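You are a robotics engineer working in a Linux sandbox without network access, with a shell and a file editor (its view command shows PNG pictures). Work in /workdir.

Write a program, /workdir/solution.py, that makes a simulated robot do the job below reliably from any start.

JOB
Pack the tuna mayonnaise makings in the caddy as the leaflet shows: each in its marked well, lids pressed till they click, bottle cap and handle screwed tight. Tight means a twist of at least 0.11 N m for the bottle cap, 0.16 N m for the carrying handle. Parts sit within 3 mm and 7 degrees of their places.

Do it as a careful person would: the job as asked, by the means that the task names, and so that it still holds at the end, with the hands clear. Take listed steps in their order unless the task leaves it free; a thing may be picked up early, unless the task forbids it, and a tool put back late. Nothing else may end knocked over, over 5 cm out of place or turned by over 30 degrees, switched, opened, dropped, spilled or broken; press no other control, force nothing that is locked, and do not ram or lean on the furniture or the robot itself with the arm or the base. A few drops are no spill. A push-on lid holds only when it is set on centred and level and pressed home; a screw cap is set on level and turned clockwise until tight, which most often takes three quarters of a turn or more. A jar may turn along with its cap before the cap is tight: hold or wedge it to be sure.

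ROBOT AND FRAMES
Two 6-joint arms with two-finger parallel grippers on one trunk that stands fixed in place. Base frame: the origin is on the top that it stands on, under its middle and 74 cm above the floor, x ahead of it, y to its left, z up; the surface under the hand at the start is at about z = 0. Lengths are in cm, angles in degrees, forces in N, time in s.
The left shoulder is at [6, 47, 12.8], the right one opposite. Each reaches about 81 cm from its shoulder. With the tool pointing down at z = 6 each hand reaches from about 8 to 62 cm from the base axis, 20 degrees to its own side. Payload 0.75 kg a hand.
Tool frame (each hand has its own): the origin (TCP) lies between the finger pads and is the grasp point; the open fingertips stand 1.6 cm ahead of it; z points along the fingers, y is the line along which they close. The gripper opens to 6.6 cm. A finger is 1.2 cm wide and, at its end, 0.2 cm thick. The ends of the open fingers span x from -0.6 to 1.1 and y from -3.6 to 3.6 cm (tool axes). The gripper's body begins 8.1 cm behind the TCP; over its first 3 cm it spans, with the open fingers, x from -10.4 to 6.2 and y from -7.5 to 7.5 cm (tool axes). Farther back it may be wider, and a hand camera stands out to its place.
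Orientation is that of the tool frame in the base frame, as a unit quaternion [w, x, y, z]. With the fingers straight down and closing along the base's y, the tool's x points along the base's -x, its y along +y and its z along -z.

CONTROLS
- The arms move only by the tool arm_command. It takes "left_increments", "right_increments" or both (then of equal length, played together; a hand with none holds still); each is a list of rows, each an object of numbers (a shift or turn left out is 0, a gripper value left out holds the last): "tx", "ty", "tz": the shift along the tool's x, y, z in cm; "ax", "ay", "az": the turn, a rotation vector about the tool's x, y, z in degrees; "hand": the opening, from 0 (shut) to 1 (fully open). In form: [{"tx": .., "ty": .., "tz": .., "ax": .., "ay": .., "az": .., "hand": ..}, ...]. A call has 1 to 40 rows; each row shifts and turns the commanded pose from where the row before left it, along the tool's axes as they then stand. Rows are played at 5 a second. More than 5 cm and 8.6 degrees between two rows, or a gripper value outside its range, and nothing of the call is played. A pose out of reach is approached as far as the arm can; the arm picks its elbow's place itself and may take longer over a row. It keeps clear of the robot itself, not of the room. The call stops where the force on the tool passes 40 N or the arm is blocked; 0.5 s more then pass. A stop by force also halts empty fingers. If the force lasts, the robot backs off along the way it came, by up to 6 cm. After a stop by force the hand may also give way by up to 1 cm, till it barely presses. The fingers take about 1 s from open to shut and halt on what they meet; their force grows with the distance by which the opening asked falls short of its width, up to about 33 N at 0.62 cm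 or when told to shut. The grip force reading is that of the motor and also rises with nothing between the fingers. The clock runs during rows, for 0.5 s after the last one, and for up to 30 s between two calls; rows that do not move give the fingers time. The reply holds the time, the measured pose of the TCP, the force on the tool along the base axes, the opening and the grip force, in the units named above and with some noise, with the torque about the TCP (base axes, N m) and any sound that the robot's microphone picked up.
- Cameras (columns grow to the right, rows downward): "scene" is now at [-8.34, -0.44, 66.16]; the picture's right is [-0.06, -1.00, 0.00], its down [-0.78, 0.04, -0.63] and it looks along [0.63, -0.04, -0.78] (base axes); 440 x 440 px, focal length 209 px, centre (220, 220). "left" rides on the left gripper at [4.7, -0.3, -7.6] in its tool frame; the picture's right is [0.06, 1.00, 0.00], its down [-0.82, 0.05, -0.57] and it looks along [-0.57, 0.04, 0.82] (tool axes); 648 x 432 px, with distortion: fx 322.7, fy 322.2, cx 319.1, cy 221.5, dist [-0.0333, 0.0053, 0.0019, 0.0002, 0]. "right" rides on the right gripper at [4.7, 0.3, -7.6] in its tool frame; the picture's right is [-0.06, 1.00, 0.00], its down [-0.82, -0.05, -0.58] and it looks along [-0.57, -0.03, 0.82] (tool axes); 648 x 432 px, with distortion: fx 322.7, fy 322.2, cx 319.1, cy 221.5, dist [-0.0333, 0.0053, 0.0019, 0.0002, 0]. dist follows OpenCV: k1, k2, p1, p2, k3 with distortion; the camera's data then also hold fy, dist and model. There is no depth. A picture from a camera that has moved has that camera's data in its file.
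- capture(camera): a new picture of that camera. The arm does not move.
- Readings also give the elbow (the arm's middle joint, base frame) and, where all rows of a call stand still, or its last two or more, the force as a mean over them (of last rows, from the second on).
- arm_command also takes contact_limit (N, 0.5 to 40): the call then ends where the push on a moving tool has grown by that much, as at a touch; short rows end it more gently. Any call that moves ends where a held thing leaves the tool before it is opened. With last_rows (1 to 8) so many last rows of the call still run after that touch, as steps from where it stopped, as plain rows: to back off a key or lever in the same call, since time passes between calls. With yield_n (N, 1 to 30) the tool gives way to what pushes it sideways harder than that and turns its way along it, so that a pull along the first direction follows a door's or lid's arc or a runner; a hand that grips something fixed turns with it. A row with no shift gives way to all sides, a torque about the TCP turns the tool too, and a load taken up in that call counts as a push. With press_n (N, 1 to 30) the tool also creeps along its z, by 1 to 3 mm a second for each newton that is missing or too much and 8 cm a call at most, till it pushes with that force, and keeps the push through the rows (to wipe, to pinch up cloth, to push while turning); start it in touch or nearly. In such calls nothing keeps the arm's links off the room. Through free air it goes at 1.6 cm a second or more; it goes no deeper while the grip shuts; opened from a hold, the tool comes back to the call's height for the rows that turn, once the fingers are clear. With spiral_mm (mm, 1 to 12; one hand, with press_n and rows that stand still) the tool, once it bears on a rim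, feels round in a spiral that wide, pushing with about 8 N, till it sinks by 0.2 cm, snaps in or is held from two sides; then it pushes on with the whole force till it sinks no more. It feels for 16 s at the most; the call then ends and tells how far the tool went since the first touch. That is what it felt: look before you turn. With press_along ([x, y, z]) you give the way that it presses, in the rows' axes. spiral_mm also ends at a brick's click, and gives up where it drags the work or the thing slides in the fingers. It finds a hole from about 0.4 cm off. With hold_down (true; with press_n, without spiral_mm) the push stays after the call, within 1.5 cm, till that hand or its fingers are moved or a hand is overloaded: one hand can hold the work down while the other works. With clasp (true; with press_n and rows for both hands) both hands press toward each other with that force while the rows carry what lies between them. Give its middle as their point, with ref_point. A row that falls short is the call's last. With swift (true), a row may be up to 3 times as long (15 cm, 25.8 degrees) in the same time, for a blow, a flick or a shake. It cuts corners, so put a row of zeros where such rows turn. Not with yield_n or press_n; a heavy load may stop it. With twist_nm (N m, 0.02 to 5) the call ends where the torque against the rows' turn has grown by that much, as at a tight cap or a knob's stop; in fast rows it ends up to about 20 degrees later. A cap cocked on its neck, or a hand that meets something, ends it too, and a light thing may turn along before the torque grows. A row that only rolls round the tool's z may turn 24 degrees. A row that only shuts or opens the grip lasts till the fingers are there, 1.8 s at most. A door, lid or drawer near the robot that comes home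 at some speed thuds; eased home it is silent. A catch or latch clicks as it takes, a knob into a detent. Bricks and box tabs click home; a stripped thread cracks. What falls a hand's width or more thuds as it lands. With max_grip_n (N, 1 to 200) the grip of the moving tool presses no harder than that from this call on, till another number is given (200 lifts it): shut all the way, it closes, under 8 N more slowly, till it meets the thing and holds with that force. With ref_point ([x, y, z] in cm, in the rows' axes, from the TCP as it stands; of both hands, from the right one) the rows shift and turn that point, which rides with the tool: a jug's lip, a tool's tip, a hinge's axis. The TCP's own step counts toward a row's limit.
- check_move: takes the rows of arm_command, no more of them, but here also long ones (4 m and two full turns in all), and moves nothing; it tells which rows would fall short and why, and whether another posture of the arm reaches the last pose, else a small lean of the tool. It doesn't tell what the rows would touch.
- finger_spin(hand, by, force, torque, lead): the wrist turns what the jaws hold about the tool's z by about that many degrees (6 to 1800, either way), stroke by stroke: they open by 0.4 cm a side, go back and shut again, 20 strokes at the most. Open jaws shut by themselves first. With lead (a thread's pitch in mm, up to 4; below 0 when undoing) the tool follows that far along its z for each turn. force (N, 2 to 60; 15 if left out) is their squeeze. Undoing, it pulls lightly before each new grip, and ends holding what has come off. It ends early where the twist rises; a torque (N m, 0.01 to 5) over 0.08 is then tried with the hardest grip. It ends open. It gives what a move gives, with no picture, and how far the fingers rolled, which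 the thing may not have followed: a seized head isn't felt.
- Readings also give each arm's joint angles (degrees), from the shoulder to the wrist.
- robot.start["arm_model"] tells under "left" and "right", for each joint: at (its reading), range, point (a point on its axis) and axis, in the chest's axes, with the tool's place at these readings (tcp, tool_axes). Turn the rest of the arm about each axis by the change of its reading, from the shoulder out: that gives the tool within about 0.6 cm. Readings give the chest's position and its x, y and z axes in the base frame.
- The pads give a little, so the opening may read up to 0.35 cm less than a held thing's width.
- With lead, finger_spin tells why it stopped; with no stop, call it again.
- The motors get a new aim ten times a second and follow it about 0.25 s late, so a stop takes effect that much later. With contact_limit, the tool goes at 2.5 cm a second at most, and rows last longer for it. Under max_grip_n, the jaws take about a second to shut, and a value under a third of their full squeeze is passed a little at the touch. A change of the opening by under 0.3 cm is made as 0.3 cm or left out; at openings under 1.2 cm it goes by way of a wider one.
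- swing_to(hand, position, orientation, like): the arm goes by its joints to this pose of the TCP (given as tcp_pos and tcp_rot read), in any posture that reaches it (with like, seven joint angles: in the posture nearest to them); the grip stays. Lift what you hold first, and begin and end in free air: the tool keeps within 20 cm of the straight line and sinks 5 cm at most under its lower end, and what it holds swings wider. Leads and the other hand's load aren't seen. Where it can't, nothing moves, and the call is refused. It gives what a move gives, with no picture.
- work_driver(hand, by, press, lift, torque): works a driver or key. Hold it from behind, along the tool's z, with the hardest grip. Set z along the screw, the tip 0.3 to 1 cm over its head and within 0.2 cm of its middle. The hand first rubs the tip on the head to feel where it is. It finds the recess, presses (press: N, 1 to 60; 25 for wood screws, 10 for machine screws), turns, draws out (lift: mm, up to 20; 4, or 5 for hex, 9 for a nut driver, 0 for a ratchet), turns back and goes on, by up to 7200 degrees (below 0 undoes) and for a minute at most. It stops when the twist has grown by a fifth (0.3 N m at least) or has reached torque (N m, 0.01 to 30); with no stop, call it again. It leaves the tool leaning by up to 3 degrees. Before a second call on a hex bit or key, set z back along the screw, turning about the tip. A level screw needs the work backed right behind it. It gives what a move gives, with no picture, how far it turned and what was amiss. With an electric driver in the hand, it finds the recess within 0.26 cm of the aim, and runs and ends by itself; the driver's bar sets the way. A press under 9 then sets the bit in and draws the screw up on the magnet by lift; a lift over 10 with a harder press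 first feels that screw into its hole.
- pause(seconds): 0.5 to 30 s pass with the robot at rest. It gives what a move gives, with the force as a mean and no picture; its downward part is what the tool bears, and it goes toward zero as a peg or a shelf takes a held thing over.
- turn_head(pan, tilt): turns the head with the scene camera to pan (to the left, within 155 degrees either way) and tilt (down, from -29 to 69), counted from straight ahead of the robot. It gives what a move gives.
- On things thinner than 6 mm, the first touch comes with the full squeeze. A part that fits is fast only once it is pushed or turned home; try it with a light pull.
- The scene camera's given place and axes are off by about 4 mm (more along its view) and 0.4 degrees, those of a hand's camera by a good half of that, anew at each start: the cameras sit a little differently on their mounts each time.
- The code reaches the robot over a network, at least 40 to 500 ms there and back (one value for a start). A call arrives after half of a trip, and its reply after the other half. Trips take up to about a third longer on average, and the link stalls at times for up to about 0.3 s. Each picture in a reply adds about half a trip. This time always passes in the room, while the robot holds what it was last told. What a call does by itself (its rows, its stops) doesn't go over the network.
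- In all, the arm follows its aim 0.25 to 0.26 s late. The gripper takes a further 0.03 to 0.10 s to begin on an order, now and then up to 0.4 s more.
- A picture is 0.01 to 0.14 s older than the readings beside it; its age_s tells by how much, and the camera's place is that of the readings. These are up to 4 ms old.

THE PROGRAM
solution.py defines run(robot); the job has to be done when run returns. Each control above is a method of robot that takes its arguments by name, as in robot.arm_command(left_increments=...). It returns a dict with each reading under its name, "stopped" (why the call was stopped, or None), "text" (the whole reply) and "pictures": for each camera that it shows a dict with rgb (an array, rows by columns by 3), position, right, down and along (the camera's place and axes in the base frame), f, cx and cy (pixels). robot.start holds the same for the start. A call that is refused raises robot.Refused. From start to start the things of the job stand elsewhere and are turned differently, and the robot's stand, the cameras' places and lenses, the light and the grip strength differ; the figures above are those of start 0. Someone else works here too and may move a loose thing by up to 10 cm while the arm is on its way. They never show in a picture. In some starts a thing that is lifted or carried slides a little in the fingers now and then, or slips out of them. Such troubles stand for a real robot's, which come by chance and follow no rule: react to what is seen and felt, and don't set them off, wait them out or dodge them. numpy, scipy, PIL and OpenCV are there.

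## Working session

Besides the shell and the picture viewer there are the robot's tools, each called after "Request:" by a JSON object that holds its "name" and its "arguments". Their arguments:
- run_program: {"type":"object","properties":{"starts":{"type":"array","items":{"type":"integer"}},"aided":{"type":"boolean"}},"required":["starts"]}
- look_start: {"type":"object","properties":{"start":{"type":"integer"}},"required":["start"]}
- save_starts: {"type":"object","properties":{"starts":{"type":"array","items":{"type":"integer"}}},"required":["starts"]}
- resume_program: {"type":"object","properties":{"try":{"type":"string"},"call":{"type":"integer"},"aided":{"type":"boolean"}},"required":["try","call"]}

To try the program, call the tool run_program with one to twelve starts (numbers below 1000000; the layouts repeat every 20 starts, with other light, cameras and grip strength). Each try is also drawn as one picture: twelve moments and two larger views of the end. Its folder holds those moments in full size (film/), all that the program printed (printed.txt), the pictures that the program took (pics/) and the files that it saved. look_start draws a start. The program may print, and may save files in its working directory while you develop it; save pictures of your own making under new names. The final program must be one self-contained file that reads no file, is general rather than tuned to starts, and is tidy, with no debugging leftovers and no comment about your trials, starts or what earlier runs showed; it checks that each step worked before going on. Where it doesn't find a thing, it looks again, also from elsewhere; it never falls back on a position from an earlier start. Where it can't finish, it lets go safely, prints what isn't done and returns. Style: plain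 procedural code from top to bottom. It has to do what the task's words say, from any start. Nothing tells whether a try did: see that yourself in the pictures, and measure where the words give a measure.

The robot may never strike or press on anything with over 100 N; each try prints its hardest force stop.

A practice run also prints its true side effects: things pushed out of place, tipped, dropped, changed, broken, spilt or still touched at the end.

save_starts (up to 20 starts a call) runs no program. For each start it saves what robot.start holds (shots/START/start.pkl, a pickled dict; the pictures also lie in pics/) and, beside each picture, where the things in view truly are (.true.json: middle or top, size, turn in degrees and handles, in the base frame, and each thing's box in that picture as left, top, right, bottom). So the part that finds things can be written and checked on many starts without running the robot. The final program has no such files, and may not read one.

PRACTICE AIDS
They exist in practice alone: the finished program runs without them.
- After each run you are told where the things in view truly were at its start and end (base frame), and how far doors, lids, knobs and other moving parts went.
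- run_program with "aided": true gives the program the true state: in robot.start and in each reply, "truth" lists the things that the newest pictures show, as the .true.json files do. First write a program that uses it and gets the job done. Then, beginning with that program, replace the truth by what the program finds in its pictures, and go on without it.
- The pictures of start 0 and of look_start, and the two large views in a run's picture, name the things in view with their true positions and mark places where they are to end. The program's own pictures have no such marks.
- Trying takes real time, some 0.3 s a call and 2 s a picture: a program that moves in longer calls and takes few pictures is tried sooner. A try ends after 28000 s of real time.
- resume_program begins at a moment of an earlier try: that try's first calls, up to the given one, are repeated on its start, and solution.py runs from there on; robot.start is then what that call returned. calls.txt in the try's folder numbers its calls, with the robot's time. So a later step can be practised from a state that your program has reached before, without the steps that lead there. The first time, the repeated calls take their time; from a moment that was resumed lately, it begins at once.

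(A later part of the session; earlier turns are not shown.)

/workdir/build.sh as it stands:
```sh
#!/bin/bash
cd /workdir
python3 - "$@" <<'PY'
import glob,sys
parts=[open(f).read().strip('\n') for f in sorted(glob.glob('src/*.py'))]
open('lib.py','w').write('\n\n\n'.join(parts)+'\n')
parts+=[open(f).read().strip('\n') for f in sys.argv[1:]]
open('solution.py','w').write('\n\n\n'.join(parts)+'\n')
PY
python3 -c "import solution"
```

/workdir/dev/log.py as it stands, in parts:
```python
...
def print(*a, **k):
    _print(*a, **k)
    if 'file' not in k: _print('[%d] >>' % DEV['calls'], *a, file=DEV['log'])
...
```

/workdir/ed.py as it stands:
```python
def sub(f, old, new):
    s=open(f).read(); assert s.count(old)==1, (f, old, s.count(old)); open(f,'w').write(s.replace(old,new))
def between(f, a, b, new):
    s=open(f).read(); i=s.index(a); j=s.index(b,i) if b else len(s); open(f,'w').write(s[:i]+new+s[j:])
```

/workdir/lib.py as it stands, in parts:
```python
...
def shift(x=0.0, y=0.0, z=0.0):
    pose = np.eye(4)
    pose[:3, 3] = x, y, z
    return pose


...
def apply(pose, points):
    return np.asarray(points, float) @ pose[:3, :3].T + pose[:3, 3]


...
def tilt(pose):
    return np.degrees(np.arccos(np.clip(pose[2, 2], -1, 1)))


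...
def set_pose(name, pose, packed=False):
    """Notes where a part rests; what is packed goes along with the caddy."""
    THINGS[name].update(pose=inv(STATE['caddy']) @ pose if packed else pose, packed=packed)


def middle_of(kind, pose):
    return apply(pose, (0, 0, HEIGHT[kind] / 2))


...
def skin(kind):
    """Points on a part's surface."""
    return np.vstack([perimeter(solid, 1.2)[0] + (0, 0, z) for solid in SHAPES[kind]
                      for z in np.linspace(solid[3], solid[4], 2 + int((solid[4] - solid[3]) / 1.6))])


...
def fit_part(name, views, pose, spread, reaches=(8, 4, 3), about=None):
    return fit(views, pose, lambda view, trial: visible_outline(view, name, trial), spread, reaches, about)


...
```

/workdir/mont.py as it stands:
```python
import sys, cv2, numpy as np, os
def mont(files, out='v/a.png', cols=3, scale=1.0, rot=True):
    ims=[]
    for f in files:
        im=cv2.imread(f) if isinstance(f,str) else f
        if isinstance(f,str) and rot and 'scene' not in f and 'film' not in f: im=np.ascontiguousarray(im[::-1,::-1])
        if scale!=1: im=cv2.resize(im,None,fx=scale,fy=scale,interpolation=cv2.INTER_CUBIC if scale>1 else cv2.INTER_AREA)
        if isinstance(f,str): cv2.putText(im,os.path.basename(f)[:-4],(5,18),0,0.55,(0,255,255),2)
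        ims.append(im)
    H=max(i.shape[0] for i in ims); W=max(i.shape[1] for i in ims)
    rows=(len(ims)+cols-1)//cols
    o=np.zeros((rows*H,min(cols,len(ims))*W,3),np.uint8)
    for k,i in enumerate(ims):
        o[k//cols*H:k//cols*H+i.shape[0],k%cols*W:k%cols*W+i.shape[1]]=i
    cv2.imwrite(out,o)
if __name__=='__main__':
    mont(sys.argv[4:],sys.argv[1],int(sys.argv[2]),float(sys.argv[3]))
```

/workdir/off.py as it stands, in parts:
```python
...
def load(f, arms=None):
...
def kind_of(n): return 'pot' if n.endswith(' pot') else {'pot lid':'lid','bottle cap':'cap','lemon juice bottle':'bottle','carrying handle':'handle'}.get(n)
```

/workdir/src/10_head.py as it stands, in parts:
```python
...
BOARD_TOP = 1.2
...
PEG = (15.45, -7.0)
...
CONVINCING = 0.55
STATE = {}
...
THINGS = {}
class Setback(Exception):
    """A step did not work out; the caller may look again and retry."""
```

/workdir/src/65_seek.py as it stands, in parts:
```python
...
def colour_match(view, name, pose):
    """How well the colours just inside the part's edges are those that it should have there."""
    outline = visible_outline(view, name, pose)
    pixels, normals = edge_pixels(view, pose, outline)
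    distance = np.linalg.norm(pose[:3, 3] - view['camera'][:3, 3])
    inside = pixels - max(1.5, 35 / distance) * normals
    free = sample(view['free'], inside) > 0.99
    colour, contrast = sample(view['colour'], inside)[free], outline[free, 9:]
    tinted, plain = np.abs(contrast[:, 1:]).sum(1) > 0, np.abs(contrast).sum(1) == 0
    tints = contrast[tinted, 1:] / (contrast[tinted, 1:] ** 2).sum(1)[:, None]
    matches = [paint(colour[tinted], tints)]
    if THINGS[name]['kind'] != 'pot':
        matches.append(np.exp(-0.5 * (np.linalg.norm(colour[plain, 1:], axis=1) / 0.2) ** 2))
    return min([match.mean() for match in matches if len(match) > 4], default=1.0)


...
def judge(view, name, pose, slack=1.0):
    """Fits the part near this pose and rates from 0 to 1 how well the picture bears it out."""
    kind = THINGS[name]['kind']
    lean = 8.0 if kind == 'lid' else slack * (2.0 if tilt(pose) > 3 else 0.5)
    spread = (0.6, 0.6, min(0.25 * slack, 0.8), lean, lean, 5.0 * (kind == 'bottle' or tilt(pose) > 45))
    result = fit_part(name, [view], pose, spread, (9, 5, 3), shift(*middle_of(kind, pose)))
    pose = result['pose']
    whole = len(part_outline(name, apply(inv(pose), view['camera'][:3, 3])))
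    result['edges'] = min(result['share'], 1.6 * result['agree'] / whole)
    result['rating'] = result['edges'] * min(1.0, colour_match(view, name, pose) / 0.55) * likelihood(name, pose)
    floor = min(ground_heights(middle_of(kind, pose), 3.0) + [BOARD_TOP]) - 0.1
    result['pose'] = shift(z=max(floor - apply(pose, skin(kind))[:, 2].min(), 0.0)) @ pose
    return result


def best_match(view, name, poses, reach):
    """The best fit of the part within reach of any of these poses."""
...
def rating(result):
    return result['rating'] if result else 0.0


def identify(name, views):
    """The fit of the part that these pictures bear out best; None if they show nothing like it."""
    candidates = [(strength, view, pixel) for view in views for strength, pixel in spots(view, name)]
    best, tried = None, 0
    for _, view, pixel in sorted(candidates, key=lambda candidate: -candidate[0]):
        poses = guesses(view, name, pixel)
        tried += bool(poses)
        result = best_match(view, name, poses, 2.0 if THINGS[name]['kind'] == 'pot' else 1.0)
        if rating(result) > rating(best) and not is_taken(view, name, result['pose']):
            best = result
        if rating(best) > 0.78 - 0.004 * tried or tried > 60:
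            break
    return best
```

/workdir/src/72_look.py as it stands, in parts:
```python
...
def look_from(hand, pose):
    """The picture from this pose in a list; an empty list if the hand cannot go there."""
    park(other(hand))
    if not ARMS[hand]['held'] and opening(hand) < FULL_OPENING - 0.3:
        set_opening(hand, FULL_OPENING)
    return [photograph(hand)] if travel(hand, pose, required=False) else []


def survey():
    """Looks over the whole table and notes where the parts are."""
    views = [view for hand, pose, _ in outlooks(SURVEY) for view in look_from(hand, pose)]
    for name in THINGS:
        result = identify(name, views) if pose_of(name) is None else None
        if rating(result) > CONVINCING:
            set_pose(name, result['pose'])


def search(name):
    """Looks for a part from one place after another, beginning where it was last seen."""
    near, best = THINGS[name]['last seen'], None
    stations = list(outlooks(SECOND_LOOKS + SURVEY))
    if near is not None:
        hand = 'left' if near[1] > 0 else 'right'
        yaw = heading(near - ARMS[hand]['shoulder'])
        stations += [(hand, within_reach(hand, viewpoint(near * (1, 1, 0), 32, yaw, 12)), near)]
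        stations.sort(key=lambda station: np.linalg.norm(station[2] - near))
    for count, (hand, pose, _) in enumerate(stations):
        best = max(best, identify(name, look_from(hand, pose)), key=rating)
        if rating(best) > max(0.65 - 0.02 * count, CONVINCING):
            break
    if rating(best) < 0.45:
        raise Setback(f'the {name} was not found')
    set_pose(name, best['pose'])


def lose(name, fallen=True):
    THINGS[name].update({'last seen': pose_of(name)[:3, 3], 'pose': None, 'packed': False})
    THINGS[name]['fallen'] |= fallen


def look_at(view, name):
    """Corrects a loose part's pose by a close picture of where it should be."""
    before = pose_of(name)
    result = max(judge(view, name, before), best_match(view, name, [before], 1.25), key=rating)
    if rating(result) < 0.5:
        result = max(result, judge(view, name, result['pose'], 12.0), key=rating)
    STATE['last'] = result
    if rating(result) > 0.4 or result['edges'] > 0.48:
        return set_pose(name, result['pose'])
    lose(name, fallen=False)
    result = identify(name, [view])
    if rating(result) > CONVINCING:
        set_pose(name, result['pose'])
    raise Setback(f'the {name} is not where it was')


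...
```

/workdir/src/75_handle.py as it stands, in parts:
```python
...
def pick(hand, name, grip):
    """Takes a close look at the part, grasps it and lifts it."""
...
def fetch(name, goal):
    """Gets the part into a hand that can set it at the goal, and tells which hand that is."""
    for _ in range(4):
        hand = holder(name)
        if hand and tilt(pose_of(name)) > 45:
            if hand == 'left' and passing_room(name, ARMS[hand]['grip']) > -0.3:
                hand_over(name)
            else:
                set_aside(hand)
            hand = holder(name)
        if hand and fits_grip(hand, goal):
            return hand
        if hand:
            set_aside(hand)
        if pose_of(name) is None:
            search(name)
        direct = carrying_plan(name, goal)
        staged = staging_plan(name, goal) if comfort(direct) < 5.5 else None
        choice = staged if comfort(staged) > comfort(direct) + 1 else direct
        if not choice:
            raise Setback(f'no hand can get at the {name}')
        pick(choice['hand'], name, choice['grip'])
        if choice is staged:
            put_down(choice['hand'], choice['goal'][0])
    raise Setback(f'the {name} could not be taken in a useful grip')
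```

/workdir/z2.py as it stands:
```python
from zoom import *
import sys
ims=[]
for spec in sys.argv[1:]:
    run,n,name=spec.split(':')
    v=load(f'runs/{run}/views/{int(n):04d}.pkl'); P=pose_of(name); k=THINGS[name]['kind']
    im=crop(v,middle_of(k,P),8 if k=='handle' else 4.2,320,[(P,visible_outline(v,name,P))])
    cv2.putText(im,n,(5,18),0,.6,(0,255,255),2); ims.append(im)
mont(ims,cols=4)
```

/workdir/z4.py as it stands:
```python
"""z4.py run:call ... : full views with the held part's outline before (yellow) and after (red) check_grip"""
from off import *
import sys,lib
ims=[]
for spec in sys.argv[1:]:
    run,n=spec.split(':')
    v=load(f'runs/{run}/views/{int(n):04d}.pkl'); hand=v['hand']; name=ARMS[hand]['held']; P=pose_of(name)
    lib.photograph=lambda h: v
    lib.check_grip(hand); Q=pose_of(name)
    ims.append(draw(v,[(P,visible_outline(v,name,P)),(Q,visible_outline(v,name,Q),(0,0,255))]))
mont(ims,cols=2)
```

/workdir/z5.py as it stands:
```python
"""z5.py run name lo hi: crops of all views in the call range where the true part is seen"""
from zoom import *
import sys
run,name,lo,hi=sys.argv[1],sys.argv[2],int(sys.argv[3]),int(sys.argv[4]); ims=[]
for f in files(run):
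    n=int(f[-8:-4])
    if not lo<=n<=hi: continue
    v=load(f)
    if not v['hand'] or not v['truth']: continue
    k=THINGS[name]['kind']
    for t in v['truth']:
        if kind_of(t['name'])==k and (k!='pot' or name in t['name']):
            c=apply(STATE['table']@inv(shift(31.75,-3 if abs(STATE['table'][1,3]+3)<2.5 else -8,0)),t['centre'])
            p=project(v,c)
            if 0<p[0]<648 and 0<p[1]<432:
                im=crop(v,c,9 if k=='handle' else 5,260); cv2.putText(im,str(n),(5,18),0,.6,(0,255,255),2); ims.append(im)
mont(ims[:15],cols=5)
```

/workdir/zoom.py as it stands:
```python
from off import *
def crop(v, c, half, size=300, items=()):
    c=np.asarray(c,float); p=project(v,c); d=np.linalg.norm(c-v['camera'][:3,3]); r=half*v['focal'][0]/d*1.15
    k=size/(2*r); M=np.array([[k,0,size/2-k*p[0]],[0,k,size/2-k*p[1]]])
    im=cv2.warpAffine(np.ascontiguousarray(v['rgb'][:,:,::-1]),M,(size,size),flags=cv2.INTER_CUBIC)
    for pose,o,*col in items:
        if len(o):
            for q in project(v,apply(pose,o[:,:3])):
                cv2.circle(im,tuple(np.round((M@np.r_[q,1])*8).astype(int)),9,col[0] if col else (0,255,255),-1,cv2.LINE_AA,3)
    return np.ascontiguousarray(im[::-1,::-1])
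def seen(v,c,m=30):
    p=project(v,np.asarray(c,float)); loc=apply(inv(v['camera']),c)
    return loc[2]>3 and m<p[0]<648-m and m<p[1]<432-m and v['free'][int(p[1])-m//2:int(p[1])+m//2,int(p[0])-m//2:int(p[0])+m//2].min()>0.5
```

View /workdir/v/a.png

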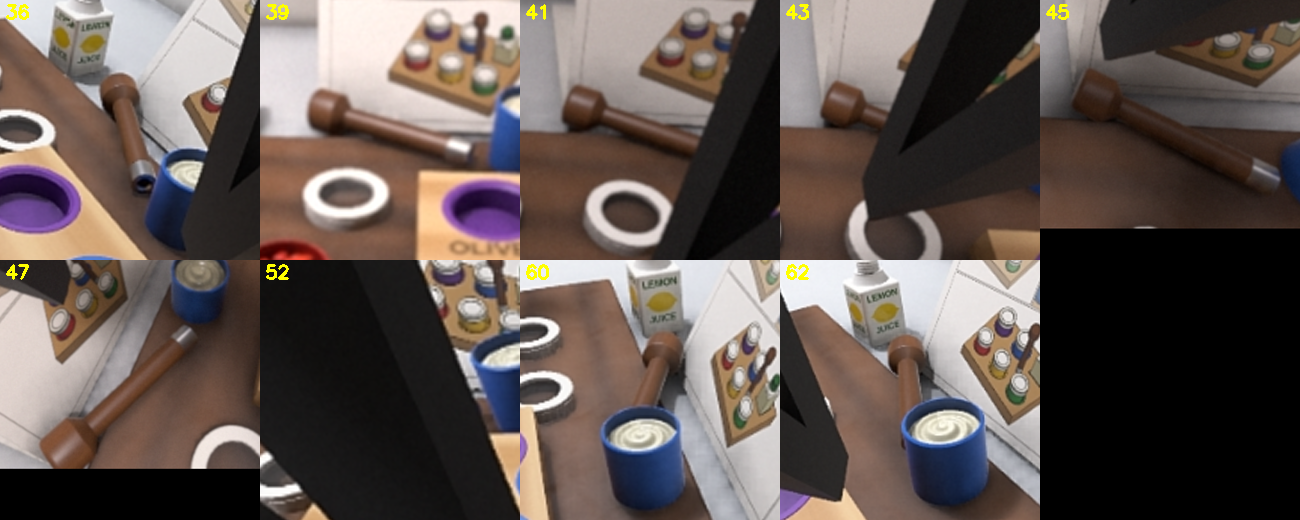

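```bash
cd /workdir && cat > moved.py <<'EOF'
"""when did loose parts move while not held: moved.py run"""
from off import *
import sys
for run in sys.argv[1:]:
  for d in sorted(glob.glob(f'runs/{run}')):
    last={}
    for f in sorted(glob.glob(d+'/views/*.pkl')):
        D=pickle.load(open(f,'rb'))
        held=[D['things'][a['held']]['kind'] for a in D['arms'].values() if a['held']]
        for t in D['truth'] or ():
            k=kind_of(t['name'])
            if not k or k=='lid': continue
            c=np.array(t['centre']); key=t['name']
            if key in last and k not in held and k not in last[key][2] and np.linalg.norm(c-last[key][0])>0.35 and not (20<c[0]<42 and -22<c[1]<10):
                print(d[5:],key,last[key][1],'->',f[-8:-4],last[key][0],c,D['tag'])
            last[key]=(c,f[-8:-4],held)
EOF
python3 moved.py '035_*' '034_*'; grep -B3 -A6 "LOSE" runs/035_start99/log.txt | cut -c1-140; python3 z2.py 035_start99:367:bottle 035_start99:457:handle
```

```text
035_start85 carrying handle 0070 -> 0075 [46.5  4.5  2.5] [46.   4.4  2.5] pack_in_well
035_start91 carrying handle 0085 -> 0094 [46.   2.6  2.5] [45.5  2.6  2.5] pack_in_well
035_start92 blue mayonnaise pot 0065 -> 0068 [40.  16.   3.6] [45.8 13.9  3.6] pack_in_well
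035_start93 blue mayonnaise pot 0079 -> 0082 [45.6  4.5  3.6] [47.5  8.4  3.6] pack_in_well
035_start93 carrying handle 0079 -> 0082 [47.8 -6.8  2.5] [48.4 -6.6  2.5] pack_in_well
035_start93 carrying handle 0082 -> 0088 [48.4 -6.6  2.5] [48.7 -6.4  2.5] pack_in_well
035_start94 yellow tuna pot 0148 -> 0153 [ 23.  -27.6   3.6] [ 25.3 -22.7   3.6] pack_in_well
035_start95 green cucumber pot 0141 -> 0145 [31.8 18.4  3.6] [28.5 23.5  3.6] pack_in_well
035_start95 green cucumber pot 0145 -> 0150 [28.5 23.5  3.6] [26.5 26.5  3.6] pack_in_well
035_start97 carrying handle 0074 -> 0081 [38.8 12.1  2.5] [39.  12.8  2.5] pack_in_well
035_start98 carrying handle 0071 -> 0075 [46.4 -1.   2.5] [46.8 -1.2  2.5] pack_in_well
035_start99 carrying handle 0083 -> 0096 [48.2 -9.7  2.4] [49.4 -8.7  2.3] pack_in_well
034_start62 purple olive pot 0098 -> 0103 [ 48.3 -38.3   3.6] [ 41.9 -30.9   3.6] pack_in_well
034_start64 carrying handle 0077 -> 0081 [46.4 -0.4  2.5] [46.9 -0.2  2.5] pack_in_well
034_start66 carrying handle 0070 -> 0077 [45.3 -7.8  2.5] [45.8 -8.   2.5] pack_in_well
034_start68 yellow tuna pot 0147 -> 0151 [ 28.8 -24.5   3.6] [ 29.5 -27.9   3.6] pack_in_well
034_start68 yellow tuna pot 0151 -> 0157 [ 29.5 -27.9   3.6] [ 30.4 -32.3   3.6] pack_in_well
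034_start69 blue mayonnaise pot 0066 -> 0069 [33.9 14.5  3.6] [39.3 16.6  3.6] pack_in_well
034_start70 carrying handle 0332 -> 0334 [48.2 15.3  2.5] [47.8 15.1  2.5] close_pot
034_start71 carrying handle 0094 -> 0105 [46.   2.6  2.5] [45.5  2.5  2.5] pack_in_well
034_start77 carrying handle 0074 -> 0079 [38.8 12.1  2.5] [38.9 12.6  2.5] pack_in_well
034_start79 carrying handle 0086 -> 0097 [48.2 -9.7  2.4] [49.4 -8.7  2.3] pack_in_well
[360] == pack_in_well bottle cpu 40 t 705
[360] pick left bottle lean 0
[363] look 95/0.61/0.61 bottle true [55.2, 25.9, 4.3] t0 | err [-0.09 -0.06  0.13] tilt 0.6
[367] LOSE 66/0.39/0.39 bottle true [55.2, 25.9, 4.3] t0 | err [-0.09 -0.06  0.13] tilt 0.6
[367] identify bottle 1 0.00 None
[367] >> Setback: the bottle is not where it was.
[367] -- regroup
[370] search bottle
[372] identify bottle 1 0.78 [54.17 26.24  4.28]
[372] found bottle true [55.2, 25.9, 4.3] t0 | err [-0.04 -0.04 -0.02] tilt 0.3
--
[453] inspect 52/0.90/0.00 cap true [37.7, -16.5, 10.5] t0 | err [-0.06 -0.05 -0.08] tilt 0.1 beside 0.11 above -0.01 lean 0.0
[453] == screw_on handle stud cpu 45 t 903
[453] pick right handle lean 90
[457] LOSE 30/0.29/0.29 handle true [49.4, -8.9, 2.3] t84 | err [-1.08 -0.99  0.07] tilt 85.7
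[457] identify handle 1 0.83 [48.76 -8.75  2.39]
[457] >> Setback: the handle is not where it was.
[457] -- regroup
[460] pick right handle lean 90
[463] look 72/0.88/0.85 handle true [49.4, -8.9, 2.3] t84 | err [-0.   -0.13  0.04] tilt 85.6
[467] look 69/0.84/0.82 handle true [49.4, -8.9, 2.3] t84 | err [ 0.03 -0.1   0.08] tilt 85.6
```

View /workdir/v/a.png

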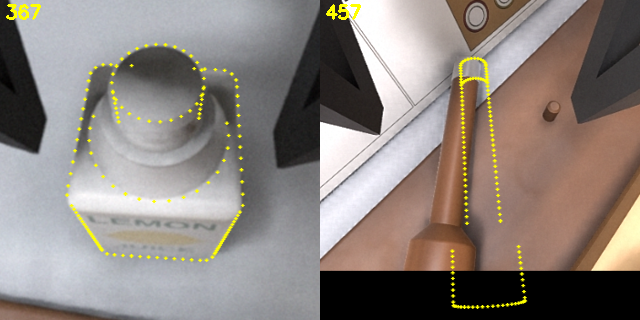

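```bash
cd /workdir && cat ev8.py && cat > /tmp/e4.py <<'EOF'
from ed import *
f='src/65_seek.py'
sub(f,"    if THINGS[name]['kind'] != 'pot':\n        matches","    if THINGS[name]['kind'] != 'pot' and (name != 'handle' or tilt(pose) > 45):\n        matches")
sub(f,"    result['pose'] = shift(z=max(floor - apply(pose, skin(kind))[:, 2].min(), 0.0)) @ pose\n","    result['pose'] = shift(z=max(floor - apply(pose, skin(kind))[:, 2].min(), 0.0)) @ pose\n    result['sight'] = middle_of(kind, pose) - view['camera'][:3, 3]\n")
sub(f,"    best, tried = None, 0\n","""    on_peg = [STATE['table'] @ shift(*PEG, BOARD_TOP)] * (name == 'handle')
    best, tried = max((best_match(view, name, on_peg, 0.5) for view in views), key=rating, default=None), 0
""")
open(f,'a').write('''

def cross_check(name, result, views):
    """The pose along a fit's line of sight, on its own level or the next, that all these pictures agree on best."""
    kind, slope = THINGS[name]['kind'], result['sight'] / result['sight'][2]
    twins = [shift(*(rise * slope)) @ result['pose'] for rise in (0.0, -BOARD_TOP, BOARD_TOP)]
    lean = 5.0 if kind == 'lid' else 2.0 if tilt(result['pose']) > 3 else 0.5
    spread = (0.3, 0.3, 0.3, lean, lean, 2.0 * (kind == 'bottle' or tilt(result['pose']) > 45))
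    fits = [fit_part(name, views, twin, spread, (6, 4, 3), shift(*middle_of(kind, twin))) for twin in twins]
    return max(fits, key=lambda trial: trial['agree'] + 10 * (trial is fits[0]))['pose']
''')
f='src/72_look.py'
sub(f,"""        if rating(result) > CONVINCING:
            set_pose(name, result['pose'])


def search""","""        if rating(result) > CONVINCING:
            set_pose(name, cross_check(name, result, views))


def search""")
sub(f,"    near, best = THINGS[name]['last seen'], None\n","    near, best, views = THINGS[name]['last seen'], None, []\n")
sub(f,"""        best = max(best, identify(name, look_from(hand, pose)), key=rating)
        if rating(best) > max(0.65 - 0.02 * count, CONVINCING):
""","""        fresh = look_from(hand, pose)
        views += fresh
        best = max(best, identify(name, fresh), key=rating)
        if len(views) > 1 and rating(best) > max(0.65 - 0.02 * count, CONVINCING):
""")
sub(f,"    set_pose(name, best['pose'])\n","    set_pose(name, cross_check(name, best, views))\n")
sub(f,"""    if rating(result) > 0.4 or result['edges'] > 0.48:
""","""    unmoved = np.linalg.norm((result['pose'] - before)[:3, 3]) < 0.3
    if rating(result) > (0.33 if unmoved else 0.4) or result['edges'] > 0.48:
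""")
sub('src/75_handle.py',"""        if not choice:
            raise Setback(f'no hand can get at the {name}')
        pick(""","""        if not choice:
            lose(name, fallen=False)
            raise Setback(f'no hand can get at the {name}')
        pick(""")
EOF
python3 /tmp/e4.py && ./build.sh dev/log.py
```

```text
"""replay survey offline: ev8.py run..."""
import sys,time
from off import *
import lib
def true_parts(vs):
    seen={}
    for v in vs:
        for t in v['truth'] or ():
            if kind_of(t['name']): seen[(t['name'],tuple(np.round(t['centre'],0)))]=t
    return list(seen.values())
for run in sys.argv[1:]:
    vs=[]
    for f in files(run):
        d=pickle.load(open(f,'rb'))
        if d['tag']=='survey' and all(t['pose'] is None for t in d['things'].values()): vs.append(load(f))
        elif vs: break
    if not THINGS:
        kinds = {**{name: 'pot' for name in WELLS}, 'bottle': 'bottle', 'cap': 'cap', **{f'lid {number}': 'lid' for number in range(1, 6)}, 'handle': 'handle'}
        for name, kind in kinds.items(): THINGS[name] = {'kind': kind, 'pose': None, 'packed': False, 'fallen': False, 'last seen': None}
    for a in ARMS.values(): a['held']=None
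    T=true_parts(vs)
    c=[t for v in vs for t in v['truth'] if t['name']=='wooden caddy'][0]
    F=STATE['table']@shift(z=CADDY_TOP)@inv(shift(31.75,round(c['centre'][1]),4.2))
    t0=time.process_time(); out=[]
    for name in THINGS:
        r=identify(name,vs)
        k=THINGS[name]['kind']
        if rating(r)>CONVINCING: set_pose(name,r['pose'])
        if r is None: out.append(name+' none'); continue
        m=middle_of(k,r['pose'])
        cand=[(np.linalg.norm(apply(F,t['centre'])-m),t) for t in T if kind_of(t['name'])==k and (k!='pot' or name in t['name'])]
        d,t=min(cand,key=lambda x:x[0]) if cand else (99,{'tilt':-1})
        if d>0.5 or rating(r)<0.62 or t['tilt'] not in (0,) and k=='lid': out.append('%s r%.2f d%.1f tilt %.0f/%d'%(name,rating(r),d,tilt(r['pose']),t['tilt']))
    print(run,len(vs),'%.0fs'%(time.process_time()-t0),'; '.join(out),flush=True)
```

```bash
cd /workdir && python3 - <<'EOF'
from ed import *
sub('ev8.py',"        if rating(r)>CONVINCING: set_pose(name,r['pose'])\n","        if r: m0=middle_of(k,r['pose']); r['pose']=cross_check(name,r,vs)\n        if rating(r)>CONVINCING: set_pose(name,r['pose'])\n")
sub('ev8.py',"        if d>0.5 or rating(r)<0.62 or t['tilt'] not in (0,) and k=='lid': out.append('%s r%.2f d%.1f tilt %.0f/%d'%(name,rating(r),d,tilt(r['pose']),t['tilt']))","        d0=np.linalg.norm(apply(F,t['centre'])-m0) if cand else 99; ALL.append((d0,d))\n        if d>0.5 or d0>0.8 or rating(r)<0.58: out.append('%s r%.2f d%.1f>%.1f t%.0f/%d'%(name,rating(r),d0,d,tilt(r['pose']),t['tilt']))")
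sub('ev8.py',"for run in sys.argv[1:]:","ALL=[]\nfor run in sys.argv[1:]:")
open('ev8.py','a').write("print('median',np.median(ALL,0),'p90',np.percentile(ALL,90,axis=0))\n")
EOF
export OMP_NUM_THREADS=1; (python3 ev8.py $(cd runs; ls -d 035_*) > /tmp/a.txt 2>&1 & python3 ev8.py $(cd runs; ls -d 034_*) > /tmp/b.txt 2>&1; wait); cat /tmp/a.txt /tmp/b.txt
```

```text
035_start82 12 17s 
035_start83 12 13s 
035_start85 12 17s 
035_start91 12 19s handle r0.41 d16.1>16.0 t87/86
035_start92 12 21s handle r0.52 d0.6>0.2 t82/85
035_start93 12 23s tuna r0.48 d0.1>0.2 t0/0
035_start94 12 17s 
035_start95 12 11s 
035_start96 12 17s handle r0.86 d2.6>0.1 t89/88
035_start97 12 18s 
035_start98 12 17s tuna r0.72 d1.4>0.2 t0/0
035_start99 12 14s 
median [0.2  0.18] p90 [0.33 0.31]
034_start60 12 21s 
034_start61 12 21s handle r0.50 d0.6>0.6 t87/86
034_start62 12 17s 
034_start64 12 16s 
034_start66 12 18s 
034_start67 12 23s 
034_start68 12 18s 
034_start69 12 17s 
034_start70 12 18s 
034_start71 12 17s handle r0.39 d16.2>16.2 t86/86
034_start77 12 17s 
034_start79 12 18s tuna r0.72 d1.1>0.2 t0/0
median [0.22 0.19] p90 [0.38 0.32]
```

```bash
cd /workdir; ./build.sh dev/log.py
```

```text
(no output)
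```

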